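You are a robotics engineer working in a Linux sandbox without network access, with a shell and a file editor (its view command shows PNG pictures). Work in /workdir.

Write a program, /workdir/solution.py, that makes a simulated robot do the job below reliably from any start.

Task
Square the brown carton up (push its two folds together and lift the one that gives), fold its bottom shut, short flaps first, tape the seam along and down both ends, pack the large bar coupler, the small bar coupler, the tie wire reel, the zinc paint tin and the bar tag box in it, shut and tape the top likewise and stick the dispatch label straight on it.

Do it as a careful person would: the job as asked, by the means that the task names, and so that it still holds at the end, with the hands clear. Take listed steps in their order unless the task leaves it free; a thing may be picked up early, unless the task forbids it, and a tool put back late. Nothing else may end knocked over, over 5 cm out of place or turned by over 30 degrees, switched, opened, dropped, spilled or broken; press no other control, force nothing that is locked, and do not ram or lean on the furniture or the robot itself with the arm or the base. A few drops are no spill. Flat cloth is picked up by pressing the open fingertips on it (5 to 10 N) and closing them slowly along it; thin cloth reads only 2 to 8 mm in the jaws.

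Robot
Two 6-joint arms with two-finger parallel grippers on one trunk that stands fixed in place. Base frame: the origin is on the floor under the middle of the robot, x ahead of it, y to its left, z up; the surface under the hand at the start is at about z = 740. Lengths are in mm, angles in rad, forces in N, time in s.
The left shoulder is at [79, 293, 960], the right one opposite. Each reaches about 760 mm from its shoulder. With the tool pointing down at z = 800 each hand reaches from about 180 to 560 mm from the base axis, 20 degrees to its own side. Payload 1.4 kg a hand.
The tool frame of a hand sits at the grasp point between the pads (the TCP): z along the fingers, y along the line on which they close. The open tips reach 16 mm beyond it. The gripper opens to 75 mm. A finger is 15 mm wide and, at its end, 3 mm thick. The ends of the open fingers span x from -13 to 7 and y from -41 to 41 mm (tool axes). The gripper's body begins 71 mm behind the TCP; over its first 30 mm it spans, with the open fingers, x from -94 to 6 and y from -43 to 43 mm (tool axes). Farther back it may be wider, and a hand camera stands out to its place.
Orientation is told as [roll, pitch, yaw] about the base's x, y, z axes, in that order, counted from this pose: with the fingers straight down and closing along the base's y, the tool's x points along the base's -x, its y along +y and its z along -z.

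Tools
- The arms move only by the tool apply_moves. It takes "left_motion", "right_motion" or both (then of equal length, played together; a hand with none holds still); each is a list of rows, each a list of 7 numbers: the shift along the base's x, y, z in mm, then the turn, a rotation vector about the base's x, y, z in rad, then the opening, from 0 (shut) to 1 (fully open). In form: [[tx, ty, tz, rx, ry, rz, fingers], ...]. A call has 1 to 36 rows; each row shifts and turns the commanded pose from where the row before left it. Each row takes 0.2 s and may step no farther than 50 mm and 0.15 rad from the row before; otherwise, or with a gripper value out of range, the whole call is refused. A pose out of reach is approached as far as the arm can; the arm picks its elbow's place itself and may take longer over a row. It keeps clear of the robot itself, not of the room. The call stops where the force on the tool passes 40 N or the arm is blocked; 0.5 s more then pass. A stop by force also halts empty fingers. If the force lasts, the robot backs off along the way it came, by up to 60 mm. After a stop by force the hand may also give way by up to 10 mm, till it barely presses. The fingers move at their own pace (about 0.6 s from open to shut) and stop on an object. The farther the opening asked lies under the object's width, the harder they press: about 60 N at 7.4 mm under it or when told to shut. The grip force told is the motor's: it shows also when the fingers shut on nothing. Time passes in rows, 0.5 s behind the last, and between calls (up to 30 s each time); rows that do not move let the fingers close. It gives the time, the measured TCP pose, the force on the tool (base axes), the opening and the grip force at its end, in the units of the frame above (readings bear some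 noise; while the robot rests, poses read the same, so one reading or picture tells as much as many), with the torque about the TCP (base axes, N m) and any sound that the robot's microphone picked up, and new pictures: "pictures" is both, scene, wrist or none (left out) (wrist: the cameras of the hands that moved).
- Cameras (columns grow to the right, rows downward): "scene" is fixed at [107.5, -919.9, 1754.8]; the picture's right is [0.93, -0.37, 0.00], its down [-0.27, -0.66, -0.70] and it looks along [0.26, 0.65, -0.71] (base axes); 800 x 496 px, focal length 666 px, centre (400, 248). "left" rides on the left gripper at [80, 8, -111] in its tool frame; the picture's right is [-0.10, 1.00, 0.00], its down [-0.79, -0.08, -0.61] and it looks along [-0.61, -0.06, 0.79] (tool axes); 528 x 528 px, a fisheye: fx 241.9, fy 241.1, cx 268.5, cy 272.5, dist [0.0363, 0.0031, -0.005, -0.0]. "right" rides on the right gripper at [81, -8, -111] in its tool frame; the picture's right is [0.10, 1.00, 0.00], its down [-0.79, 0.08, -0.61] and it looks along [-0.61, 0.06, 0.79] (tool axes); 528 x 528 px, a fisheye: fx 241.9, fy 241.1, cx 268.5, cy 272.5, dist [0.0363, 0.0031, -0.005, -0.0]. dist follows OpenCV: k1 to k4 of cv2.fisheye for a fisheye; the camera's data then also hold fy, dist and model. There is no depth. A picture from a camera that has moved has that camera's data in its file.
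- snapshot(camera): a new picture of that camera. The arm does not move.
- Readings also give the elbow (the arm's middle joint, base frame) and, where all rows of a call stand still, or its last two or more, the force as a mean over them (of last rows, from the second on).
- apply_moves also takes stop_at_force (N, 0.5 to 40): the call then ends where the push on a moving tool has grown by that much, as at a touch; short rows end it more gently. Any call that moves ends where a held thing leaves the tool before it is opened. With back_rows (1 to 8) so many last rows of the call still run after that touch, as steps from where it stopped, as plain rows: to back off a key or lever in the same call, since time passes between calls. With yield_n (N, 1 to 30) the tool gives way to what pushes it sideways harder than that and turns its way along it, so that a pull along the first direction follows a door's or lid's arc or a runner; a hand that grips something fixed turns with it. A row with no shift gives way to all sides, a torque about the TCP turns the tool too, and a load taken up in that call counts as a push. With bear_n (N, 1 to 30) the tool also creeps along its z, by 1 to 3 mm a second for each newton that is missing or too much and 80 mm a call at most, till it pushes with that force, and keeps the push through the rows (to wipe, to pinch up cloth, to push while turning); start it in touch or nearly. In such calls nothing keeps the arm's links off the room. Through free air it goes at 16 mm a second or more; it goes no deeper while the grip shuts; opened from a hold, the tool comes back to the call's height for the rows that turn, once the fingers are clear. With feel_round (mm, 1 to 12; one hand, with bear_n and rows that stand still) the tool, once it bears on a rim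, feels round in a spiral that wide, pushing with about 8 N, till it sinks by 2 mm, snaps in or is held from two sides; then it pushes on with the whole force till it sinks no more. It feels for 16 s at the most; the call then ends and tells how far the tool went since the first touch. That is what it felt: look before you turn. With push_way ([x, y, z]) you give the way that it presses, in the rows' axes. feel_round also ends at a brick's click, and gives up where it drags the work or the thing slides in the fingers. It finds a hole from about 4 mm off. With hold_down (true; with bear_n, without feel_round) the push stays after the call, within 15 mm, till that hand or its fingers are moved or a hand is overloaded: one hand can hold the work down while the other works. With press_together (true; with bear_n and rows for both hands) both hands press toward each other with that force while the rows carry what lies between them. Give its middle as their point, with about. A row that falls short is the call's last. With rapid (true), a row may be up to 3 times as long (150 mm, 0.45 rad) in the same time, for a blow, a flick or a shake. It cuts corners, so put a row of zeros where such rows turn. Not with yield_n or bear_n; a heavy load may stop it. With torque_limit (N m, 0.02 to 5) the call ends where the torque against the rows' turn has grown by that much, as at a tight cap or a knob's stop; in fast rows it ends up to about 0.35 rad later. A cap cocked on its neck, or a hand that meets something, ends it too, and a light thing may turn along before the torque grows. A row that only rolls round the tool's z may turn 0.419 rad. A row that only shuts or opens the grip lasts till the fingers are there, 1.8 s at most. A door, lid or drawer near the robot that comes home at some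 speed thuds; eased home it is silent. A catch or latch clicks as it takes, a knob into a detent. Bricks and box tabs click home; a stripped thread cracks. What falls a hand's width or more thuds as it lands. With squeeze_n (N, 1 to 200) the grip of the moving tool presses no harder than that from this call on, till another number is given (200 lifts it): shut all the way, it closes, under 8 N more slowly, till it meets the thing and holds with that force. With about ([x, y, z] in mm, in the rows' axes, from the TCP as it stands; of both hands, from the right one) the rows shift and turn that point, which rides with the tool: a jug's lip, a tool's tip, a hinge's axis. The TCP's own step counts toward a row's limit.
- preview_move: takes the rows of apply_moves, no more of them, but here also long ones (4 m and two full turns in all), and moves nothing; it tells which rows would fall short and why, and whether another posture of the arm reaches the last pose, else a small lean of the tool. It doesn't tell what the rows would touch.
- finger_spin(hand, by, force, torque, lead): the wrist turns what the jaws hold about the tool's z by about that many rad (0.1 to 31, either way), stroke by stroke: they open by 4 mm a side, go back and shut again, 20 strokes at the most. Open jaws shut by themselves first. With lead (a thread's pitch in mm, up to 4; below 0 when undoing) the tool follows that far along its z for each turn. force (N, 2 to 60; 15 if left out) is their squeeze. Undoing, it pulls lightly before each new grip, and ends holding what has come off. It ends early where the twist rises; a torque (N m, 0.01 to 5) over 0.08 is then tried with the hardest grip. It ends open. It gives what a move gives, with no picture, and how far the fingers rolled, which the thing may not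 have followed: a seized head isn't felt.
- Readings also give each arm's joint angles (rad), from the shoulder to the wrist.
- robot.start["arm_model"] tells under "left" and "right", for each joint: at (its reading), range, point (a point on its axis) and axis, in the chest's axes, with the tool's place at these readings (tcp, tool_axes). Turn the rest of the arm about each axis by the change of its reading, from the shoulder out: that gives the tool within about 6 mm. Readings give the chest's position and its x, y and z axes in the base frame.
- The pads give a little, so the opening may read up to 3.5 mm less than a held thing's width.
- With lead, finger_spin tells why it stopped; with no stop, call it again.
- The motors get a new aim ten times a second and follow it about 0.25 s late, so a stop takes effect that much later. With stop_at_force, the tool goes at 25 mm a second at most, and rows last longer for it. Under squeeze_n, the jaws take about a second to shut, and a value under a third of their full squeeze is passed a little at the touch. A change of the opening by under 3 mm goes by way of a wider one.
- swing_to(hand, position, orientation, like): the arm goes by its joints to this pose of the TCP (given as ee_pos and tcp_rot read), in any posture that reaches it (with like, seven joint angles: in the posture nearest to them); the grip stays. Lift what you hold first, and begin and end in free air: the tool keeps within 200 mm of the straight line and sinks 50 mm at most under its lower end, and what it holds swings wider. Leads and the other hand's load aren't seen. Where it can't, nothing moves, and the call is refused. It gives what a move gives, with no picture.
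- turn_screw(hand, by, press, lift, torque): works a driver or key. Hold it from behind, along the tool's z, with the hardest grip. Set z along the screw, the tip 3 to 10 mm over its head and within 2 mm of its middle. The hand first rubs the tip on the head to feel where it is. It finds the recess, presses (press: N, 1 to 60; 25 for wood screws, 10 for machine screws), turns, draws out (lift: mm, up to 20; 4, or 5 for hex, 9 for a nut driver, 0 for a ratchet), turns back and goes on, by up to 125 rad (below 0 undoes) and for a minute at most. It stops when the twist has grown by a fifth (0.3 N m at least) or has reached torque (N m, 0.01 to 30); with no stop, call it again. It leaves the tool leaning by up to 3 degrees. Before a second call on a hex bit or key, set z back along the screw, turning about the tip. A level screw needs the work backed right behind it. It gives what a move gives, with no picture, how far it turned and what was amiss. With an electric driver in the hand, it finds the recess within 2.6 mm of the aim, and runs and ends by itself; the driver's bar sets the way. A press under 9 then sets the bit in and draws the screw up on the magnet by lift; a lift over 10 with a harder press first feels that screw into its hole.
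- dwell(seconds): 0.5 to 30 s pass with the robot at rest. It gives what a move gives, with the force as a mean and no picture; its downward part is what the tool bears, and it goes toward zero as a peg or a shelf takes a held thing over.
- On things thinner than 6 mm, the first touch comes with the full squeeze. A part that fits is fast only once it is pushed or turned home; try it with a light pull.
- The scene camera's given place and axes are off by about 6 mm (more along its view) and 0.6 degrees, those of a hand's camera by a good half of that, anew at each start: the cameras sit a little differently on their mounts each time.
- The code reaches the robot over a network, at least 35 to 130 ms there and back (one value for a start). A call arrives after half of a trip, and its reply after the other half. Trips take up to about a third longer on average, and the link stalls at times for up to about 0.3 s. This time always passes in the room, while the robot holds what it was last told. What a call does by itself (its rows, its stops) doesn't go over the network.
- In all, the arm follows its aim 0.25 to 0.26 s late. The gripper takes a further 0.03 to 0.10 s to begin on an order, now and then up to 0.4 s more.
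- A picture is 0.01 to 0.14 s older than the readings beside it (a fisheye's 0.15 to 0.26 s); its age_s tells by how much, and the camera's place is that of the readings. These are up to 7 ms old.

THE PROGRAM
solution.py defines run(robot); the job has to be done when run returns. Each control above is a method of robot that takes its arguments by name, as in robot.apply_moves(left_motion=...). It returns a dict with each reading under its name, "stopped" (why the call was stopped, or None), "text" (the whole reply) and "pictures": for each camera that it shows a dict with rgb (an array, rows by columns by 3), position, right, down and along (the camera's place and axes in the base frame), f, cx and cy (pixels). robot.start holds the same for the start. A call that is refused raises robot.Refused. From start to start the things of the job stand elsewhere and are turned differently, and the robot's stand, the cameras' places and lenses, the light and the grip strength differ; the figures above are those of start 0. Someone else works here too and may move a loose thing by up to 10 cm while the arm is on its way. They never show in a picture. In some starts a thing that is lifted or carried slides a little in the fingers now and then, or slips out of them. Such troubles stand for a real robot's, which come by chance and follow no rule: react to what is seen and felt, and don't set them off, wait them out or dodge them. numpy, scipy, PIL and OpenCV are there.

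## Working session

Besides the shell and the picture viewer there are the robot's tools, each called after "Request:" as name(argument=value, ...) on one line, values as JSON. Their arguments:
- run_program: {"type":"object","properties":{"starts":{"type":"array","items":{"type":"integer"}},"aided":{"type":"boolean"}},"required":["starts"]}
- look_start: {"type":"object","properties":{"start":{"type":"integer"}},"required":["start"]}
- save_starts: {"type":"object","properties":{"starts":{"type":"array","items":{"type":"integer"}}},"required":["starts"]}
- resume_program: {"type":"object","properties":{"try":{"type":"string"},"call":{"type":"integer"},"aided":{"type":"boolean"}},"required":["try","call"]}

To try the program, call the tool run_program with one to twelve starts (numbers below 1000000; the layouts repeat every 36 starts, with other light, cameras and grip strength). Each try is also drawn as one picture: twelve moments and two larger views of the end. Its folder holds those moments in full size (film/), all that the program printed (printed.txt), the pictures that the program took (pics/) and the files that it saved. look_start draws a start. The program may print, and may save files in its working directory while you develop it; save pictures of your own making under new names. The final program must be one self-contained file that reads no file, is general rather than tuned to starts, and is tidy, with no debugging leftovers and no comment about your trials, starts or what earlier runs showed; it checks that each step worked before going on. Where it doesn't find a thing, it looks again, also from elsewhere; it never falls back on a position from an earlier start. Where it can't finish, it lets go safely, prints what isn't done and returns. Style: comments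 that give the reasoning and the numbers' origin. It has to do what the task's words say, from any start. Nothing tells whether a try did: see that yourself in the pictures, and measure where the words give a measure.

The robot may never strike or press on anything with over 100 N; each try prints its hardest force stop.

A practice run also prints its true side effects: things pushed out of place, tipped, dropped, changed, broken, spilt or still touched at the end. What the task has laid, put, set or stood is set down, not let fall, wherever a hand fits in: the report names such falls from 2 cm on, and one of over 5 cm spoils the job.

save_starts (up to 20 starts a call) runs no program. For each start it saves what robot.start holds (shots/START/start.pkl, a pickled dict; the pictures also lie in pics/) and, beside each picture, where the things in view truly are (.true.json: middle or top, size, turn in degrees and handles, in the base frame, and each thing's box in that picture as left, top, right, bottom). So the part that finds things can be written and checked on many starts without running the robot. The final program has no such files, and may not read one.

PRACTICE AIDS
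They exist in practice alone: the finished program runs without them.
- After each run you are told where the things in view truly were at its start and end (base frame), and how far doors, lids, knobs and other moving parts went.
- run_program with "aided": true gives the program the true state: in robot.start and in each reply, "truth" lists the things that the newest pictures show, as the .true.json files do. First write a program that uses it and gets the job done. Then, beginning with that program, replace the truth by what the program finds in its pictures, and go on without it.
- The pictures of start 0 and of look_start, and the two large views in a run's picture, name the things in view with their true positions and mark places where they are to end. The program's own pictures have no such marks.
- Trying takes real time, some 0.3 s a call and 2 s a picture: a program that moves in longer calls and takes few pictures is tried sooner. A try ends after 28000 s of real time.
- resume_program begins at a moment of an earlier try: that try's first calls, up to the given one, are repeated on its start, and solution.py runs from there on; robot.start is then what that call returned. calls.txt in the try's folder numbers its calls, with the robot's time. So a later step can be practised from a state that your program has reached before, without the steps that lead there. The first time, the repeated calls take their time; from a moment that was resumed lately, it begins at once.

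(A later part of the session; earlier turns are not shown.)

```bash
cd /workdir && cat src/30_things.py src/40_motion.py
```

```text
# ---------------------------------------------------------------------------------------------
# The things on the bench
# ---------------------------------------------------------------------------------------------

@dataclass(frozen=True)
class Prism:
    """A convex outline (anticlockwise, in the frame's x and y) drawn out to +-`half` along z."""
    name: str
    frame: Frame
    outline: np.ndarray
    half: float

    @property
    def extent(self):
        return np.r_[np.abs(self.outline).max(0), self.half]

    def distance(self, points):
        """From the points to the box, or for a round outline the cylinder, that holds it."""
        local = self.frame.local(points)
        if len(self.outline) > 8:
            beyond = np.stack([norm(local[..., :2]), np.abs(local[..., 2])], -1) - self.extent[1:]
        else:
            beyond = np.abs(local) - self.extent
        return norm(np.maximum(beyond, 0)) + np.minimum(beyond.max(-1), 0)

    def balls(self):
        """Balls (x, y, z, radius) that nearly fill it."""
        radius = max(self.extent.min(), 8)
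        reach = np.maximum(self.extent - radius, 0)
        spots = np.array(list(itertools.product(*(
            np.linspace(-r, r, 1 + math.ceil(1.5 * r / radius)) for r in reach))))
        if len(self.outline) > 8:
            spots[:, :2] *= np.minimum(reach[0] / (norm(spots[:, :2]) + 1e-9), 1)[:, None]
        return np.c_[self.frame.world(spots), np.full(len(spots), radius + 2)]


def block(name, frame, size):
    corners = np.array([(1, 1), (-1, 1), (-1, -1), (1, -1)]) * vec(*size[:2]) / 2
    return Prism(name, frame, corners, size[2] / 2)


def rod(name, frame, diameter, length, sides=20):
    angles = np.arange(sides) * 2 * math.pi / sides
    return Prism(name, frame, diameter / 2 * np.c_[np.cos(angles), np.sin(angles)], length / 2)


LARGE, SMALL, REEL, TIN, TAGS = ("large bar coupler", "small bar coupler", "tie wire reel",
                                 "zinc paint tin", "bar tag box")
GUN, LABEL, FEEDER = "tape gun", "dispatch label", "label feeder"
# Length, width and height. A thing's own x runs along its length.
SIZES = {LARGE: (60, 37, 32), SMALL: (50, 30, 26), REEL: (56, 56, 30), TIN: (52, 52, 40),
         TAGS: (75, 45, 30), FEEDER: (118, 120, 75), LABEL: (114, 76, 0.4)}
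GOODS = (TAGS, LARGE, SMALL, TIN, REEL)
# The gun lies on its side. Its frame is in the middle of the handle, with x toward the nose.
GUN_HEIGHT = 58.0
ROLLER, ROLLER_RADIUS = vec(227.5, -32, 0), 12.0
TAPE_ROLL = vec(125, 26.5, 0)
LABEL_LEAD = 26.0  # the label's middle lies so far before the feeder's; 24 mm of it stand free
# The robot's own beam and mast.
TRUNK = (block("trunk", Frame(vec(35, 0, 823), np.eye(3)), (250, 900, 60)),
         rod("trunk", Frame(vec(-59, 0, 1300), np.eye(3)), 70, 900))


@dataclass(frozen=True)
class Thing:
    name: str
    x: float
    y: float
    yaw: float
    foot: float = BENCH

    @property
    def frame(self):
        height = GUN_HEIGHT if self.name == GUN else SIZES[self.name][2]
        return Frame(vec(self.x, self.y, self.foot + height / 2), rz(self.yaw))

    def prisms(self, frame=None):
        name, frame = self.name, frame or self.frame
        if name == GUN:
            return [block(name, frame, (127, 20, 28)),
                    rod(name, frame.child(TAPE_ROLL), 106, 49),
                    rod(name, frame.child(ROLLER), 2 * ROLLER_RADIUS, 52)]
        length, width, height = SIZES[name]
        if name in (LARGE, SMALL):  # hexagonal bars lying on a flat
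            return [rod(name, frame.child(ZERO, rz(90) @ rx(90)), width, length, 6)]
        if name in (REEL, TIN):
            return [rod(name, frame, width, height)]
        return [block(name, frame, SIZES[name])]


LENGTH, WIDTH, CARD, FLAP = 240.0, 170.0, 3.5, 86.0  # inside sizes, card thickness, flap depth
LONG_RIM, SHORT_RIM = 50.5, 47.0  # from the walls' middle to the long and short flaps' creases
SIDES = ("left", "right", "near", "far")
OPEN, SHUT = (0.0,) * 4, (90.0,) * 4


@dataclass(frozen=True)
class Carton:
    """The carton. Its frame is in the middle of the four walls: x to the far long wall, y to the
    left end and z out of the upper mouth. When it is `lying`, that mouth faces the robot and the
    far wall is on top. `corner` is 2 degrees when it is flat and 90 when it is square."""
    x: float
    y: float
    yaw: float
    lying: bool = True
    corner: float = 2.0
    upper: tuple = OPEN  # how far the flaps are folded in, in the order of SIDES
    lower: tuple = OPEN
    name = "carton"

    @property
    def frame(self):
        if self.lying:
            height = CARD + WIDTH / 2 * sin(self.corner)
        else:
            height = LONG_RIM + max(CARD / 2, FLAP * cos(min(self.lower[2:])))
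        return Frame(vec(self.x, self.y, BENCH + height), rz(self.yaw) @ ry(-90 * self.lying))

    @property
    def ground(self):
        """The level frame on the bench under the carton's middle."""
        return Frame(vec(self.x, self.y, BENCH), rz(self.yaw))

    def changed(self, by):
        """The carton with x, y, yaw, corner and the four upper flaps changed by so much."""
        return replace(self, x=self.x + by[0], y=self.y + by[1], yaw=self.yaw + by[2],
                       corner=max(self.corner + by[3], 1), upper=tuple(self.upper + by[4:]))

    def folded(self, **angles):
        return replace(self, upper=tuple(map(angles.get, SIDES, self.upper)))

    def wall(self, side):
        """The frame in the middle of a wall: x out of the carton, y along the wall, z as ours."""
        across = vec(sin(self.corner), -cos(self.corner), 0)
        middle, heading = {"left": (vec(0, LENGTH / 2, 0), self.corner),
                           "right": (vec(0, -LENGTH / 2, 0), self.corner + 180),
                           "near": (-WIDTH / 2 * across, 180), "far": (WIDTH / 2 * across, 0)}[side]
        return self.frame.child(middle, rz(heading)).child((CARD / 2, 0, 0))

    def flap(self, side, angle, end=1):
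        """The frame in the middle of a flap's crease: x out of its outer face, z to its edge."""
        rim = SHORT_RIM if side in SIDES[:2] else LONG_RIM
        return self.wall(side).child((0, 0, end * rim), rx(90 - 90 * end) @ ry(-angle))

    def prisms(self):
        parts = []
        for i, side in enumerate(SIDES):
            span, rim = (WIDTH, SHORT_RIM) if i < 2 else (LENGTH, LONG_RIM)
            parts.append(block(f"carton {side} wall", self.wall(side), (CARD, span, 2 * rim)))
            for end, word, angles in ((1, "upper", self.upper), (-1, "lower", self.lower)):
                middle = self.flap(side, angles[i], end).child((0, 0, FLAP / 2))
                parts.append(block(f"carton {word} {side} flap", middle, (CARD, span - 6, FLAP)))
        return parts
# ---------------------------------------------------------------------------------------------
# Moving
# ---------------------------------------------------------------------------------------------

ROW_TIME, ROWS_PER_CALL = 0.2, 36
ROW_SHIFT, ROW_TURN = 45.0, 0.135  # nine tenths of what apply_moves allows in one row
FAR = 80.0  # clearances beyond this are all alike
ROBOT_BERTH = 15.0  # the robot refuses poses that come near itself, so keep further from it


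class Halted(Setback):
    """The robot ended a call early."""


class Rig:
    """The robot and what is known of the things around it."""

    def __init__(self, robot):
        self.robot = robot
        self.arms = self.left, self.right = Arm("left"), Arm("right")
        self.things = {}  # by name; a thing that is in a hand is that arm's load instead
        self.fixtures = []  # other shapes to keep clear of
        self.bench = None  # a prism whose outline is the bench top's
        self.random = np.random.default_rng(0)
        self.heard = []
        self.scene_faults = np.zeros(6)  # shift and tilt of the scene camera, in its own axes
        self.casts = {}  # each camera's colour cast
        self.take(robot.start)
        for arm in self.arms:
            self.reset(arm, arm.gap)

    @property
    def carton(self):
        return self.things[Carton.name]

    def note(self, thing):
        self.things[thing.name] = thing
        return thing

    def other(self, arm):
        return self.right if arm is self.left else self.left

    def take(self, reply):
        """Take over the readings of a reply."""
        for arm in self.arms:
            axes = Rotation.from_euler("xyz", reply[arm.name + "_tcp_rot"]).as_matrix() @ DOWNWARD
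            arm.read = arm.inverse(vec(*reply[arm.name + "_ee_pos"])[None], axes[None])[0][0]
            arm.gap = float(reply[arm.name + "_finger_gap"])
        if reply.get("heard"):
            self.heard.append(str(reply["heard"]))

    def reset(self, arm, gap):
        """The robot's command for this arm is where the arm stands."""
        arm.sent = arm.read
        arm.effort = arm.lead = arm.trim = np.zeros(6)
        arm.aim = Aim(arm.tool(*TIP), arm.tool.axes, min(gap, FULL_GAP))

    # -- clearance ------------------------------------------------------------------------------

    def obstacles(self, ignore=()):
        shapes = [prism for thing in self.things.values() for prism in thing.prisms()]
        return [shape for shape in shapes + self.fixtures if not shape.name.startswith(ignore)]

    def gauge(self, arm, ignore=(), touch=(), beside=True):
        """A function of joint angles and gaps that tells how much room the arm has there.

        Shapes whose names begin as in `ignore` do not count, those in `touch` (and the "bench")
        do not count for the pads. `beside` lists the other arm's aims; True takes it where it is
        and False leaves it out."""
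        shapes = [(shape, 0) for shape in self.obstacles(ignore)]
        shapes += [(shape, ROBOT_BERTH) for shape in TRUNK]
        bounds = [shape.frame.world(BOX_CORNERS * shape.extent) for shape, _ in shapes]
        other = self.other(arm)
        if beside:
            aims = [other.aim] if beside is True else beside
            others = np.vstack(np.concatenate(other.balls(other.solve(aims)[0], other.gap), 1))
            others = others[others[:, 3] > 7]

        def between(first, second):
            """The least distance between two sets of balls, for each posture."""
            a, b = first[..., :3] - vec(400, 0, 900), second[..., :3] - vec(400, 0, 900)
            squares = ((a ** 2).sum(-1)[..., None] + (b ** 2).sum(-1)[..., None, :]
                       - 2 * a @ np.swapaxes(b, -1, -2))
            apart = np.sqrt(np.maximum(squares, 0)) - first[..., 3:] - second[..., None, :, 3]
            return apart.min((1, 2))

        def room(q, gaps):
            hand, links = arm.balls(q, np.maximum(gaps, arm.gap) if arm.load else gaps)
            balls = np.concatenate([hand, links[:, 3:]], 1)
            pads = np.arange(balls.shape[1]) < PAD_BALLS
            pads[len(FINGERS) + len(HAND_BODY):hand.shape[1]] = True  # the load touches, too
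            free = balls[..., 2] - balls[..., 3] - BENCH
            if "bench" in touch:
                free[:, pads] = FAR
            low, high = balls[..., :3] - balls[..., 3:] - FAR, balls[..., :3] + balls[..., 3:] + FAR
            for (shape, berth), corners in zip(shapes, bounds):
                near = ((high > corners.min(0)) & (low < corners.max(0))).all(-1)
                if shape.name.startswith(touch):
                    near[:, pads] = False
                if near.any():
                    some = balls[near]
                    free[near] = np.minimum(free[near],
                                            shape.distance(some[:, :3]) - some[:, 3] - berth)
            stout = balls[0, :, 3] > 7
            own = between(hand[:, stout[:hand.shape[1]]], links[:, :10]) - ROBOT_BERTH
            free = np.where(own > 0, free.min(1), np.minimum(free.min(1), own))
            if beside:
                free = np.minimum(free, between(balls[:, stout], others) - ROBOT_BERTH)
            return free
        return room

    def rate(self, arm, ways, enough=20.0, **rules):
        """For each way (a list of aims) the least room on it, up to `enough`. Nearness to the
        joints' ends counts alike: 0.1 rad is worth 10 mm."""
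        aims = [aim for way in ways for aim in way]
        q, spare = arm.solve(aims)
        command = arm.commands(q, arm.efforts(q, aims))
        # Near full stretch a radian of the elbow is worth few millimetres.
        spare = np.minimum(spare + 0.05, np.minimum((command - JOINT_MIN) * vec(1, 1, 0.4, 1, 1, 1),
                                                    JOINT_MAX - command).min(1))
        starts = np.cumsum([0] + [len(way) for way in ways[:-1]])
        scores = np.minimum(100 * spare - 1000 * np.maximum(0.03 - spare, 0), enough)
        reachable = np.minimum.reduceat(scores, starts) > 0
        check = np.flatnonzero(np.repeat(reachable, [len(way) for way in ways]))
        gaps, room = np.array([aim.gap for aim in aims]), self.gauge(arm, **rules)
        for chunk in np.array_split(check, len(check) // 300 + 1):
            if len(chunk):
                scores[chunk] = np.minimum(scores[chunk], room(q[chunk], gaps[chunk]))
        return np.minimum.reduceat(scores, starts) - 100 * ~reachable

    def best(self, arm, make, choices, cost=None, least=0.0, **rules):
        """The choice for which make(*choice) is the roomiest way, less its cost (in mm)."""
        choices = list(choices)
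        scores = self.rate(arm, [make(*choice) for choice in choices], **rules)
        costs = np.array([cost(*choice) if cost else 0 for choice in choices])
        if scores.max() < least:
            raise Setback(f"the {arm.name} hand has no room ({scores.max():.0f} mm at best)")
        return choices[int(np.argmax(np.where(scores >= least, scores - costs, -np.inf)))]

    # -- playing rows ---------------------------------------------------------------------------

    def play(self, tracks, **options):
        """Send tracks {arm: (joint angles, efforts, gaps)} of equal length as rows."""
        commands = {}
        for arm, (q, effort, _) in tracks.items():
            command = arm.commands(q, effort) + arm.trim
            for row, step in zip(command, np.diff(q, axis=0, prepend=arm.solve([arm.aim])[0])):
                arm.lead = np.clip(arm.lead + 1.5 * step, -DRAG, DRAG)
                row += arm.lead
            commands[arm] = np.vstack([arm.sent, command])
        # Cut up any step that would be too long for one row.
        parts = 1
        for arm, command in commands.items():
            posture = Posture(arm.side, command)
            parts = np.maximum(parts, np.ceil(np.maximum(
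                norm(np.diff(posture.tcp, axis=0)) / (ROW_SHIFT + 2),
                norm(turn_between(posture.axes[:-1], posture.axes[1:])) / (ROW_TURN + 0.005))))
        times = np.r_[0, np.concatenate([i + np.arange(1, n + 1) / n for i, n in enumerate(parts)])]
        steps = np.ceil(times[1:]).astype(int) - 1
        rows = {}
        for arm, command in commands.items():
            fine = np.stack([np.interp(times, np.arange(len(command)), c) for c in command.T], 1)
            posture = Posture(arm.side, fine)
            rows[arm] = np.c_[np.diff(posture.tcp, axis=0),
                              turn_between(posture.axes[:-1], posture.axes[1:]),
                              np.clip(tracks[arm][2][steps] / FULL_GAP, 0, 1)]
        for chunk in np.array_split(np.arange(len(steps)), math.ceil(len(steps) / ROWS_PER_CALL)):
            self.send({arm: rows[arm][chunk] for arm in rows}, **options)
        for arm, command in commands.items():
            arm.sent, arm.effort = command[-1], tracks[arm][1][-1]

    def send(self, rows, **options):
        motions = {arm.name + "_motion": np.round(part, 6).tolist() for arm, part in rows.items()}
        try:
            reply = self.robot.apply_moves(**motions, **options)
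            trouble = reply["stopped"] or next(
                (f"{key}: {reply[key]}" for key in reply if "out of reach" in key), None)
            self.take(reply)
        except self.robot.Refused as refusal:
            trouble = f"refused: {refusal}"
        if trouble:  # this sets the commands of both hands back to where they are
            for arm in self.arms:
                holding = arm.load or (arm.aim.gap == 0 and arm.gap < 8)
                self.reset(arm, 0.0 if holding else arm.gap)
                arm.adrift = True
            raise Halted(trouble)

    def move(self, ways, speed=80.0, **options):
        """Lead the hands along straight lines through their aims, {arm: aims}, in step."""
        last = {arm: arm.aim for arm in ways}
        samples = {arm: [] for arm in ways}
        for i in range(max(map(len, ways.values()))):
            goals = {arm: way[min(i, len(way) - 1)] for arm, way in ways.items()}
            # A turn counts as the way of a point 120 mm out, a change of force as the 5 mm
            # per N by which the arm gives.
            length = max(max(norm(goal.point - last[arm].tool(*goal.at)),
                             120 * norm(turn_between(last[arm].axes, goal.axes)),
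                             5 * norm(goal.force - last[arm].force)) for arm, goal in goals.items())
            count = max(1, math.ceil(length / (speed * ROW_TIME)))
            for arm, goal in goals.items():
                samples[arm] += last[arm].toward(goal, np.arange(1, count + 1) / count)
            last = goals
        tracks = {}
        for arm, aims in samples.items():
            q, spare = arm.solve(aims)
            if spare.min() < -0.1:
                raise Setback(f"the {arm.name} hand cannot reach")
            tracks[arm] = q, arm.efforts(q, aims), np.array([aim.gap for aim in aims])
        self.play(tracks, **options)
        for arm in ways:
            arm.aim = last[arm]

    def grip(self, arm, gap, **options):
        """Work the fingers alone; such a row lasts until they are there."""
        self.send({arm: np.array([[0] * 6 + [gap / FULL_GAP]] * 2)}, **options)
        arm.aim = arm.aim.but(gap=gap)

    def grasp(self, arm, name, width, held, weight, centre=ZERO):
        """Shut the fingers on a thing, which then lies at the frame `held` in the hand."""
        self.grip(arm, 0)
        print(f"  grasp {name} {arm.gap:.1f} of {width}")  # DEV
        if not -6 < arm.gap - width < 5:  # the pads give by up to 3.5 mm
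            raise Setback(f"the fingers have missed the {name}")
        balls = np.vstack([prism.balls() for prism in self.things.pop(name).prisms(held)])
        arm.load = Load(name, held, balls, weight, held.world(centre))

    def settle(self, *arms, within=1.5):
        """In free air, add to the commands what friction has kept the joints from doing."""
        for _ in range(2):
            late = [arm for arm in arms if norm(arm.lag) > within]
            if not late:
                return
            for arm in late:
                missing = arm.solve([arm.aim])[0][0] - arm.true_joints()[0]
                arm.trim = np.clip(arm.trim + 0.8 * missing, -0.04, 0.04)
            self.move({arm: [arm.aim] for arm in late})

    # -- free travel ----------------------------------------------------------------------------

    def route(self, arm, goal, berth, **rules):
        """Corner postures of a free way to `goal`: two random trees, then cut short."""
        ends = arm.solve([arm.aim, goal])[0]
        gap, room = max(arm.aim.gap, goal.gap), self.gauge(arm, **rules)
        tight = np.minimum(room(ends, gap), berth) - 1.5

        def free(a, b):
            """Near a tight end the way need only be as roomy as that end."""
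            q = np.linspace(a, b, int(np.abs(b - a) @ vec(25, 25, 20, 12, 9, 5)) + 2)
            need = (tight + 30 * norm(q[:, None] - ends)).min(1)
            return (room(q, gap) >= np.minimum(need, berth)).all()

        if free(*ends):
            return ends
        slack = vec(0.5, 0.7, 0.7, 0.8, 0.6, 0.6)
        low = np.maximum(ends.min(0) - slack, JOINT_MIN + arm.faults[:6] + 0.1)
        high = np.minimum(ends.max(0) + slack, JOINT_MAX + arm.faults[:6] - 0.1)
        trees = [[[ends[0]]], [[ends[1]]]]  # each tree is a list of ways from its root
        for turn in range(900):
            tree, facing = trees[turn % 2], trees[1 - turn % 2]
            target = self.random.uniform(low, high)
            way = min(tree, key=lambda w: norm(w[-1] - target))
            new = way[-1] + unit(target - way[-1]) * min(norm(target - way[-1]),
                                                         self.random.uniform(0.1, 0.7))
            if not free(way[-1], new):
                continue
            tree.append(way + [new])
            rest = min(facing, key=lambda w: norm(w[-1] - new))
            if free(new, rest[-1]):
                corners = (way + [new] + rest[::-1])[::1 - 2 * (turn % 2)]
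                break
        else:
            raise Setback(f"the {arm.name} arm finds no free way")
        for _ in range(25):
            i, j = sorted(self.random.choice(len(corners) - 1, 2, replace=False))
            a, b = (corners[k] + self.random.random() * (corners[k + 1] - corners[k])
                    for k in (i, j))
            if free(a, b):
                corners = corners[:i + 1] + [a, b] + corners[j + 1:]
        return np.array(corners)

    def travel(self, goals, berth=25.0, pace=1.0, ignore=()):
        """Bring the hands to their goals, {arm: aim}, through free air: together if they then
        keep apart, else one after the other."""
        if len(goals) == 2:
            try:
                routes = {arm: self.route(arm, goal, berth, ignore=ignore, beside=False)
                          for arm, goal in goals.items()}
                tracks = self.paced(routes, pace)
                left, right = (np.concatenate(arm.balls(tracks[arm], FULL_GAP), 1)
                               for arm in self.arms)
                apart = (norm(left[:, :, None, :3] - right[:, None, :, :3])
                         - left[:, :, None, 3] - right[:, None, :, 3]).min((1, 2))
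                if apart.min() >= min(berth + ROBOT_BERTH, apart[0] - 2, apart[-1] - 2):
                    return self.follow(tracks, goals)
            except Setback:
                pass
            first = max(goals, key=lambda arm: self.rate(arm, [[goals[arm]]], enough=FAR)[0])
            for arm in (first, self.other(first)):
                self.travel({arm: goals[arm]}, berth, pace, ignore)
            return None
        routes = {arm: self.route(arm, goal, berth, ignore=ignore) for arm, goal in goals.items()}
        return self.follow(self.paced(routes, pace), goals)

    @staticmethod
    def paced(routes, pace):
        """The routes cut into equally many rows, with a gentle start and end."""
        fine, clocks = {}, {}
        for arm, corners in routes.items():
            fine[arm] = np.vstack([np.linspace(a, b, 12) for a, b in zip(corners, corners[1:])])
            posture = Posture(arm.side, fine[arm])
            clocks[arm] = np.r_[0, np.cumsum(1e-6 + np.maximum.reduce([
                norm(np.diff(posture.tcp, axis=0)) / ROW_SHIFT,
                norm(turn_between(posture.axes[:-1], posture.axes[1:])) / ROW_TURN,
                np.abs(np.diff(fine[arm], axis=0)).max(1) / 0.2]))]
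        count = math.ceil(max(clock[-1] for clock in clocks.values()) / pace)
        shares = np.r_[np.arange(count) + 0.6, count] / count
        return {arm: np.stack([np.interp(shares * clock[-1], clock, q) for q in fine[arm].T], 1)
                for arm, clock in clocks.items()}

    def follow(self, tracks, goals):
        for arm in tracks:
            arm.trim = np.zeros(6)
        self.play({arm: (q, arm.efforts(q, [goals[arm].eased()] * len(q)),
                         np.full(len(q), goals[arm].gap)) for arm, q in tracks.items()})
        for arm, goal in goals.items():
            arm.aim = goal.eased()
            if arm.adrift:
                self.anchor(arm)

    def anchor(self, arm):
        """Rows are relative, so after a stop tell the robot the command outright."""
        posture = Posture(arm.side, arm.sent[None])
        angles = Rotation.from_matrix(posture.axes[0] @ DOWNWARD).as_euler("xyz")
        try:
            self.take(self.robot.swing_to(hand=arm.name, position=posture.tcp[0].tolist(),
                                          orientation=angles.tolist(),
                                          like=np.insert(arm.sent, 2, 0).tolist()))
            arm.adrift = False
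        except self.robot.Refused:
            pass
```

```bash
cd /workdir && cat src/50_vision.py src/57_survey.py
```

```text
# ---------------------------------------------------------------------------------------------
# Seeing
# ---------------------------------------------------------------------------------------------

# Warmth and greenness (see tint) of each material, and how far they stray. A camera's colour
# cast shifts all tints alike; it is measured on the card and taken off.
TINTS = {"card": ((0.48, 0.06), (0.2, 0.1)), "bench": ((-0.085, 0.03), (0.075, 0.06)),
         "yellow": ((1.35, 0.52), (0.6, 0.3)), "brass": ((0.72, 0.25), (0.38, 0.15)),
         "blue": ((-0.7, -0.02), (0.5, 0.15)), "green": ((-0.25, 0.45), (0.3, 0.36)),
         "steel": ((0.06, 0.005), (0.135, 0.09)), "red": ((0.95, -0.38), (0.6, 0.28)),
         "tape": ((1.0, 0.13), (0.45, 0.15)), "grey": ((-0.07, 0.01), (0.24, 0.1)),
         "brown": ((0.68, 0.07), (0.48, 0.14))}  # card in any shade, bare or taped


def tint(rgb):
    """Warmth (red over blue), greenness and brightness as logarithms, so that exposure and
    shading change the last alone."""
    red, green, blue = np.moveaxis(np.log(rgb + 8.0), -1, 0)
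    return np.stack([red - blue, green - (red + blue) / 2, (red + green + blue) / 3], -1)


def likeness(colours, material):
    """From 0 to 1, how much the colours look like the material. Brightness is counted from the
    bench's, and matters for black and white alone."""
    if material == "black":
        return likeness(colours, "grey") * np.clip(-4 * colours[..., 2] - 1.6, 0, 1)
    if material == "white":
        return likeness(colours, "steel") * np.clip(5 * colours[..., 2], 0, 1)
    centre, spread = TINTS[material]
    return np.clip(2 - 2 * norm((colours[..., :2] - centre) / spread), 0, 1)


def ray_hits(prism, origin, directions):
    """How far along each ray the prism begins; infinite for those that miss it."""
    sides = unit(np.roll(prism.outline, -1, 0) - prism.outline)[:, ::-1] * vec(1, -1)
    normals = np.vstack([np.c_[sides, np.zeros(len(sides))], UP, -UP])
    reach = np.r_[(sides * prism.outline).sum(1), prism.half, prism.half]
    slope = directions @ prism.frame.axes @ normals.T + 1e-12
    crossing = (reach - normals @ prism.frame.local(origin)) / slope
    enter = np.where(slope < 0, crossing, 0).max(-1)
    return np.where(enter < np.where(slope > 0, crossing, np.inf).min(-1), enter, np.inf)


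class View:
    """A picture, and how the arms stood when it was taken."""

    def __init__(self, rig, camera, picture):
        self.camera, self.lens = camera, picture
        self.rgb = np.ascontiguousarray(picture["rgb"])
        self.given = Frame(vec(*picture["position"]), Rotation.from_matrix(
            np.column_stack([picture[axis] for axis in ("right", "down", "along")])).as_matrix())
        self.stance = {arm.name: (arm.read[None], arm.effort[None], arm.gap) for arm in rig.arms}
        colours = tint(cv2.resize(self.rgb, None, fx=0.25, fy=0.25, interpolation=cv2.INTER_AREA))
        card = colours[(likeness(colours, "card") > 0.2) & (colours[..., 2] > 4.3)]
        if len(card) > rig.casts.get(camera, (200,))[0]:  # the more card in view, the surer
            rig.casts[camera] = len(card), np.median(card[:, :2], 0) - TINTS["card"][0]
        self.cast = vec(*rig.casts.get(camera, (0, (0, 0)))[1], 0)
        bench = colours[(likeness(colours - self.cast, "bench") > 0.9) & (colours[..., 2] > 4.3)]
        self.cast[2] = np.median(bench[:, 2]) if len(bench) > 200 else 4.9
        self.frame = self.robot_balls = None
        self.place(rig)

    def place(self, rig):
        """Work out where the camera and the arms truly were, by the present calibration."""
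        self.frame = self.given.child(rig.scene_faults[:3], rotation(rig.scene_faults[3:]))
        balls = []
        for arm in rig.arms:
            read, effort, gap = self.stance[arm.name]
            balls += [group[0] for group in arm.balls(arm.true_joints(read, effort), gap)]
            if arm.name == self.camera:
                self.frame = hand_cameras(arm, [self], arm.faults)[0]
        balls = np.vstack(balls)
        self.robot_balls = balls[norm(balls[:, :3] - self.frame.origin) > 60]

    def project(self, points):
        local, lens = self.frame.local(points), self.lens
        if lens.get("model") == "fisheye":
            off = norm(local[..., :2]) + 1e-9
            angle = np.minimum(np.arctan2(off, local[..., 2]), 1.6)
            scale = angle * np.polyval([*lens["dist"][::-1], 1], angle ** 2) / off
        else:
            scale = 1 / np.maximum(local[..., 2], 1)
        return (local[..., :2] * scale[..., None] * vec(lens["f"], lens.get("fy", lens["f"]))
                + vec(lens["cx"], lens["cy"]))

    def colours(self, pixels):
        pixels = pixels.astype(np.float32)
        rgb = cv2.remap(self.rgb, pixels[..., 0], pixels[..., 1], cv2.INTER_LINEAR,
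                        borderMode=cv2.BORDER_REPLICATE)
        return tint(rgb.astype(np.float32)) - self.cast.astype(np.float32)

    def covers(self, pixels):
        inside = ((pixels > 3) & (pixels < np.array(self.rgb.shape[1::-1]) - 4)).all(-1)
        if self.lens.get("model") == "fisheye":  # it is black outside a circle
            inside &= norm(pixels - vec(self.lens["cx"], self.lens["cy"])) < 262
        return inside

    def sees(self, points, others=()):
        """Which points lie in the picture and behind neither the robot nor the `others`."""
        rays = points - self.frame.origin
        depth, rays = norm(rays), unit(rays)
        seen = self.covers(self.project(points))
        centres = self.robot_balls[:, :3] - self.frame.origin
        along = rays @ centres.T
        seen &= ~((norm(centres) ** 2 - along ** 2 < (1.1 * self.robot_balls[:, 3] + 3) ** 2)
                  & (along > 0) & (along < depth[..., None])).any(-1)
        for prism in (*others, *TRUNK):
            seen &= ray_hits(prism, self.frame.origin, rays) > depth
        return seen

    def outline(self, prisms, others, spacing):
        """Points on the outline that the prisms together show: the prism of each, its place on
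        that prism, its pixel and the outward direction in the picture."""
        owners, spots, points, outward = [], [], [], []
        for index, prism in enumerate(prisms):
            eye, ring = prism.frame.local(self.frame.origin), prism.outline
            step, to_eye = np.roll(ring, -1, 0) - ring, eye[:2] - ring
            facing = step[:, 1] * to_eye[:, 0] > step[:, 0] * to_eye[:, 1]
            top, foot = (np.c_[ring, np.full(len(ring), z)] for z in (prism.half, -prism.half))
            rim = np.r_[facing != np.roll(facing, 1), facing != (eye[2] > prism.half),
                        facing != (eye[2] < -prism.half)]
            starts = np.vstack([foot, top, foot])[rim]
            edges = np.vstack([top, np.roll(top, -1, 0), np.roll(foot, -1, 0)])[rim] - starts
            counts = np.round(norm(edges) / spacing).astype(int)
            shares = np.concatenate([(np.arange(n) + 0.5) / max(n, 1) for n in [0, *counts]])
            edges = np.repeat(edges, counts, 0)
            local = np.repeat(starts, counts, 0) + shares[:, None] * edges
            normal = unit(np.cross(edges, local - eye))
            normal *= np.sign((normal * local).sum(1))[:, None]
            owners.append(np.full(len(local), index))
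            spots.append(local)
            points.append(prism.frame.world(local))
            outward.append(normal @ prism.frame.axes.T)
        owners, spots, points, outward = map(np.concatenate, (owners, spots, points, outward))
        keep = self.sees(points, others)
        pixel_size = norm(points - self.frame.origin)[:, None] / self.lens["f"]
        for prism, pixels in itertools.product(prisms, (0.7, 3.0)):
            keep[keep] = np.isinf(ray_hits(
                prism, self.frame.origin,
                (points + pixels * pixel_size * outward - self.frame.origin)[keep]))
        pixels = self.project(points[keep])
        return (owners[keep], spots[keep], pixels,
                unit(self.project((points + outward)[keep]) - pixels))


def card_edges(colours):
    """How much each profile (a row of colours, half a pixel apart) steps from card to other."""
    warmth = np.clip(colours[..., 0], -0.15, 0.6)
    inside = np.roll(gaussian_filter1d(warmth, 2, axis=1), 5, 1) > 0.28
    return -gaussian_filter1d(warmth, 2, axis=1, order=1) * inside / 0.018


def any_edges(colours):
    """The same for a step of any kind. Steps of tint count more, as shadows make none."""
    return norm(gaussian_filter1d(colours, 1.6, axis=1, order=1) * vec(2, 3, 1)) / 0.025


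def robust_step(residuals, x, spread, scale):
    """One Gauss-Newton step with Cauchy weights and a prior of `spread` around zero.
    It returns the new x and the information that the residuals alone hold."""
    base = residuals(x)
    slopes = np.stack([(residuals(x + d) - base) / d.sum() for d in np.diag(spread * 1e-3)], -1)
    step, information = np.zeros(len(x)), np.zeros((len(x), len(x)))
    for _ in range(4):
        weights = 1 / (1 + ((base + slopes @ step) / scale) ** 2)
        information = slopes.T @ (weights[:, None] * slopes)
        step = -np.linalg.solve(information + np.diag(spread ** -2.0),
                                slopes.T @ (weights * base) + x / spread ** 2)
    return x + step, information


@dataclass(frozen=True)
class Fit:
    x: np.ndarray
    information: np.ndarray
    support: float  # the share of the outline that lies on an edge in the pictures
    count: int  # of so many points in all


def fit(views, model, spread, reach, edges=card_edges, others=(), spacing=9.0):
    """Vary x so that the outline of the prisms model(x) lies on edges in the views. The edges are
    looked for within `reach` mm at first, then ever more narrowly."""
    spread = np.array(spread, float)
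    x, information, hits = np.zeros(len(spread)), np.zeros((len(spread),) * 2), np.zeros(0)
    for width in np.geomspace(reach, 2.5, 3 + int(2 * math.log2(reach / 2.5))):
        prisms, matches, hits = model(x), [], []
        for view in views:
            owners, spots, pixels, normals = view.outline(prisms, others, spacing)
            if not len(owners):
                continue
            span = max(2.0, width * view.lens["f"] / norm(prisms[0].frame.local(view.frame.origin)))
            offsets = np.arange(-math.ceil(span) - 4, math.ceil(span) + 4.1, 0.5)
            strength = edges(view.colours(pixels[:, None] + offsets[:, None] * normals[:, None]))
            peak = (strength > np.roll(strength, 1, 1)) & (strength >= np.roll(strength, -1, 1))
            merit = np.minimum(strength, 3) * peak * (1 - 0.5 * (offsets / span) ** 2)
            pick = (merit * (np.abs(offsets) <= span)).argmax(1)
            before, at, after = (strength[np.arange(len(pick)), pick + i] for i in (-1, 0, 1))
            found = (at > 1) & (pick > 0)
            offset = offsets[pick] + 0.25 * (after - before) / (2 * at - before - after + 1e-6)
            matches.append((view, owners[found], spots[found], normals[found] * 2 / span,
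                            (pixels + offset[:, None] * normals)[found]))
            hits.append(found & (np.abs(offset) < span))
        hits = np.concatenate(hits + [[]])
        if hits.sum() < 6:
            break

        def residuals(trial):
            frames = [prism.frame for prism in model(trial)]
            origins, axes = np.array([f.origin for f in frames]), np.array([f.axes for f in frames])
            return np.concatenate([
                ((v.project(origins[own] + (axes[own] @ on[..., None])[..., 0]) - edge) * n).sum(1)
                for v, own, on, n, edge in matches])
        x, information = robust_step(residuals, x, spread, 0.6)
    return Fit(x, information, hits.sum() / max(len(hits), 20), len(hits))


def hand_cameras(arm, views, faults):
    """Where a hand's camera truly was for these views, if the arm has these faults."""
    read, effort = (np.vstack([view.stance[arm.name][i] for view in views]) for i in (0, 1))
    told, skew = Posture(arm.side, read), rotation(faults[15:18])
    return [tool.child((view.given.origin - tcp) @ axes + faults[12:15],
                       skew @ axes.T @ view.given.axes)
            for view, tcp, axes, tool in zip(views, told.tcp, told.axes,
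                                             arm.tools(arm.true_joints(read, effort, faults), faults))]


def look(rig, *cameras):
    return [View(rig, camera, rig.robot.snapshot(camera=camera)["pictures"][camera])
            for camera in cameras]


def nearest(views, point, count):
    """The views that show the place best."""
    return sorted(views, key=lambda view: (not view.sees(point[None])[0],
                                           norm(view.frame.origin - point) / view.lens["f"]))[:count]


class Plan:
    """A grid over the bench, onto which views are laid as if seen from above."""

    def __init__(self, views, low, high, cell, others=()):
        self.views, self.cell, self.others = views, cell, others
        self.xy = np.stack(np.meshgrid(*(np.arange(a, b, cell) for a, b in zip(low, high)),
                                       indexing="ij"), -1)

    def evidence(self, height, *materials):
        """For each cell, the share of the views that show one of the materials at this height.
        Near and steep views count most."""
        points = np.dstack([self.xy, np.full(self.xy.shape[:2], height)])
        coarse, total, weights = points[1::3, 1::3], 0, 1e-6
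        for view in nearest(self.views, coarse.mean((0, 1)), 12):
            rays = view.frame.origin - coarse
            weight = view.sees(coarse, self.others) * np.clip(
                view.lens["f"] * rays[..., 2] / norm(rays) ** 2, 0, 0.6) ** 2
            weight = cv2.resize(weight, self.xy.shape[1::-1], interpolation=cv2.INTER_NEAREST)
            colours = cv2.blur(view.colours(view.project(points)), (2, 2), anchor=(0, 0))
            colours = cv2.blur(colours, (2, 2), anchor=(1, 1))
            total = total + weight * np.max([likeness(colours, m) for m in materials], 0)
            weights = weights + weight
        return total / weights

    def match(self, patches, yaws, allowed=True):
        """Where a pattern fits best. Each patch is a prism, placed about the origin, and the
        materials that are to show within it but not on a rim around it.
        It returns the score (1 at best), x, y and yaw."""
        layers = []
        for prism, *materials in patches:
            rim = min(30, 0.5 * prism.extent[:2].min())
            reach = (norm(prism.frame.origin[:2]) + norm(prism.extent[:2]) + rim) // self.cell + 1
            offsets = np.stack(np.mgrid[-reach:reach + 1, -reach:reach + 1], -1) * self.cell
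            height = prism.frame.origin[2]
            layers.append((prism, rim, np.dstack([offsets, np.full(offsets.shape[:2], height)]),
                           self.evidence(height, *materials).astype(np.float32)))
        best = (-np.inf, 0, 0, 0)
        for yaw in yaws:
            scores = 0
            for prism, rim, offsets, evidence in layers:
                beyond = prism.distance(offsets @ rz(yaw))
                within = np.clip(0.5 - beyond / self.cell, 0, 1)
                around = (1 - within) * (beyond < rim)
                scores = scores + allowed / len(layers) * cv2.filter2D(
                    evidence, -1, within / within.sum() - around / around.sum(),
                    borderType=cv2.BORDER_CONSTANT)
            cell = np.unravel_index(scores.argmax(), scores.shape)
            best = max(best, (float(scores[cell]), *self.xy[cell], yaw))
        return best


def patch(height, length, width=None, at=(0, 0)):
    """A level rectangle, or without a width a disc, at this height above the bench."""
    frame = Frame(vec(*at[:2], BENCH + height), np.eye(3))
    return block("", frame, (length, width, 99)) if width else rod("", frame, length, 99)
# ---------------------------------------------------------------------------------------------
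# Finding the things
# ---------------------------------------------------------------------------------------------

# What each thing looks like from above. A cut at half height lies within the thing's outline
# from wherever it is seen.
PATTERNS = {
    TAGS: [(patch(15, 75, 45), "yellow")],
    SMALL: [(patch(13, 50, 30), "brass")],
    LARGE: [(patch(16, 60, 37), "steel")],
    TIN: [(patch(40, 52), "steel"), (patch(20, 52), "steel", "green"), (patch(5, 52), "green")],
    REEL: [(patch(30, 56), "blue"), (patch(30, 56), "blue", "white")],
    FEEDER: [(patch(37, 118, 120), "black", "white"), (patch(10, 118, 120), "black"),
             (patch(75, 114, 76, (LABEL_LEAD, 0)), "white")],
    GUN: [(patch(29, 128, 24), "red"), (patch(29, 108, at=TAPE_ROLL), "tape", "red")],
}


def find_bench(rig, views):
    """The bench top is the rectangle around the bench-coloured patch that holds the carton."""
    plan = Plan(views, (0, -1100), (1200, 800), 8)
    bare = (plan.evidence(BENCH, "bench") - plan.evidence(BENCH, "black") > 0.4).astype(np.uint8)
    _, labels = cv2.connectedComponents(cv2.morphologyEx(bare, cv2.MORPH_OPEN, np.ones((3, 3))))
    around = labels[norm(plan.xy - rig.carton.frame.origin[:2]) < 350]
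    counts = np.bincount(around[around > 0], minlength=labels.max() + 1)
    if counts.max() < 300:
        raise Setback("the bench is not to be seen")
    cells = plan.xy[counts[labels] > 0.2 * counts.max()]
    (x, y), size, yaw = cv2.minAreaRect(cells.astype(np.float32))
    if size[0] > size[1]:
        size, yaw = size[::-1], yaw + 90
    return block("bench", Frame(vec(x, y, BENCH), rz(wrap(yaw, 180))), (*size, 999))


def find_board(rig, views):
    """The instruction board, 420 by 300 mm, stands behind the carton and leans back."""
    carton = rig.carton
    middle = carton.frame(0, 60, -300)[:2]
    plan = Plan(views, middle - 450, middle + 450, 6, carton.prisms())
    score, x, y, yaw = plan.match([(patch(3, 60, 420), "steel")],
                                  carton.yaw + np.arange(-45, 46, 3), norm(plan.xy - middle) < 200)
    foot = Frame(vec(x, y, BENCH), rz(yaw)).child((-30, 0, 0), ry(20))
    return [block("board", foot.child((30, 0, 150)), (60, 440, 320))] if score > 0.15 else []


def search(rig, views, name, middle, reach):
    """The thing, if the views show it on the bench within `reach` of `middle`."""
    others = [prism for thing in rig.things.values() if thing.name != name
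              for prism in thing.prisms()]
    corners, middle = rig.bench.frame.world(BOX_CORNERS * rig.bench.extent)[:, :2], middle[:2]
    span = reach + max(norm(p.frame.origin[:2]) + norm(p.extent[:2]) for p, *_ in PATTERNS[name])
    plan = Plan(views, np.maximum(corners.min(0), middle - span) - 30,
                np.minimum(corners.max(0), middle + span) + 30, 3 if name in GOODS else 5,
                [prism for prism in others if prism.distance(vec(*middle, BENCH)) < span + 150])
    points = np.dstack([plan.xy, np.full(plan.xy.shape[:2], BENCH + 10)])
    allowed = (rig.bench.distance(points) < 20) & (norm(plan.xy - middle) < reach)
    for board in rig.fixtures:  # its pictures are not the things
        allowed &= (np.abs(board.frame.local(points)[..., :2] - (200, 0)) > (240, 230)).any(-1)
    yaws = {REEL: [0], TIN: [0], GUN: range(0, 360, 4), FEEDER: range(0, 360, 5)}
    score, x, y, yaw = plan.match(PATTERNS[name], yaws.get(name, range(0, 180, 6)), allowed)

    def placed(change):
        return Thing(name, x + change[0], y + change[1], wrap(yaw + change[2]))
    result = fit(nearest(views, vec(x, y, BENCH), 5), lambda change: placed(change).prisms(),
                 (5, 5, 6), *((10, card_edges) if name == GUN else (6, any_edges)), others, 6.0)
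    print(f"  search {name} {score:.2f} {result.support:.2f} {result.count}", result.x)  # DEV
    return placed(result.x) if score > 0.25 and result.support > 0.55 else None


def look_afresh(rig, target):
    """Views of a place from somewhere else, by the hand on whose side of the carton it lies."""
    arm = rig.left if target[1] > rig.carton.y - 50 else rig.right
    aims, _ = vantages(rig, arm, target, 60)  # things are not where they should be: keep well off
    rig.travel({arm: max(aims[:4], key=lambda aim: -aim.axes[2, 2])}, 55)  # a steep one
    return look(rig, arm.name, "scene")


def locate(rig, name, views, middle=None, reach=140):
    """Find a thing where it was last seen or, as someone may move it by 100 mm, around there."""
    middle = rig.things[name].frame.origin if middle is None else middle
    for more in (0, 0, 100, 300, 600):
        thing = search(rig, views, name, middle, reach + more)
        if thing:
            return rig.note(thing)
        views = look_afresh(rig, middle)
    raise Setback(f"the {name} is not to be seen")


class Shadowgraph:
    """Where a view shows card, on a screen that stands in the carton and faces the camera."""
    CELL, HALF = 7, 50

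    def __init__(self, view, middle, others):
        ray = middle - view.frame.origin
        right = unit(np.cross(ray, UP))
        self.frame = Frame(view.frame.origin, np.c_[right, np.cross(unit(ray), right), unit(ray)])
        self.depth = norm(ray)
        rows, columns = np.mgrid[-self.HALF:self.HALF + 1, -self.HALF:self.HALF + 1] * self.CELL
        points = self.frame.world(np.dstack([columns, rows, np.full(rows.shape, self.depth)]))
        colours = view.colours(view.project(points))
        self.seen = view.sees(points, others)
        self.card = self.seen & (likeness(colours, "brown") > 0.3)

    def shadow(self, plates):
        local = self.frame.local(plates)
        cells = local[..., :2] / np.maximum(local[..., 2:], 20) * self.depth / self.CELL + self.HALF
        canvas = np.zeros(self.seen.shape, np.uint8)
        for outline in np.round(cells * 8).astype(np.int32):
            cv2.fillConvexPoly(canvas, outline, 1, shift=3)
        return self.seen & (canvas > 0)


def match_carton(rig, views, guess, hinges=(0,) * 5):
    """The carton like `guess` that the views show, and how well they show it (1 at best).
    `hinges` says by how much its corner and its upper flaps may differ from the guess."""
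    others = [prism for name, thing in rig.things.items() if name in (GUN, FEEDER)
              for prism in thing.prisms()]
    screens = [Shadowgraph(view, guess.frame.origin, others) for view in views]
    plate = np.array([(0, 1, 1), (0, -1, 1), (0, -1, -1), (0, 1, -1)])

    def shadows(carton):
        plates = np.array([prism.frame.world(plate * prism.extent) for prism in carton.prisms()])
        return [(screen.shadow(plates), screen.card) for screen in screens]

    def merit(change):
        return sum(2 * (shadow & card).sum() - shadow.sum()
                   for shadow, card in shadows(guess.changed(change))) - 8 * norm(change / spread) ** 2

    # Keep the best of many random changes and draw new ones around them, ever nearer.
    spread = vec(45, 45, 15, *hinges) + 1e-3
    best = [(merit(0 * spread), 0 * spread)]
    for width in np.geomspace(1, 0.08, 10):
        tries = [best[i % len(best)][1] + rig.random.normal(0, width * spread) for i in range(32)]
        best = sorted(best + [(merit(x), x) for x in tries], key=lambda pair: -pair[0])[:4]
    rough = guess.changed(best[0][1])
    result = fit(views, lambda x: rough.changed(x).prisms(), spread / 5, 10, others=others)
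    carton = rough.changed(result.x)
    both = either = 0
    for shadow, card in shadows(carton):
        near = cv2.dilate(shadow.astype(np.uint8), np.ones((13, 13))) > 0
        both, either = both + (shadow & card).sum(), either + (shadow | card & near).sum()
    print(f"  match {both / max(either, 200):.2f} {result.support:.2f} {result.count}", vec(carton.x, carton.y, carton.yaw, carton.corner, *carton.upper), result.x[:4])  # DEV
    return carton, min(both / max(either, 200), result.support)


def locate_carton(rig, views, hinges=(0,) * 5, *guesses):
    """Fit the carton to the views: as it is known, or as the best of the guesses."""
    for _ in range(4):
        carton, quality = max((match_carton(rig, views, guess, hinges)
                               for guess in guesses or [rig.carton]), key=lambda pair: pair[1])
        if quality > 0.7:
            return rig.note(carton)
        if quality > 0.45:
            rig.note(carton)
        views = look_afresh(rig, rig.carton.frame.origin)
    raise Setback("the carton does not look as it should")


def survey(rig):
    """Calibrate, then find the bench and all that is on it."""
    views = look(rig, "scene", "left", "right")
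    calibrate(rig, views)
    rig.bench, rig.fixtures = find_bench(rig, views), find_board(rig, views)
    # The plainest things come first, so that their places are ruled out for the others.
    for name in (GUN, FEEDER, TAGS, REEL, TIN, SMALL, LARGE):
        side = vec(0, -380 if name == GUN else 420, 0)
        locate(rig, name, views, rig.carton.ground.origin + side, 300)
```

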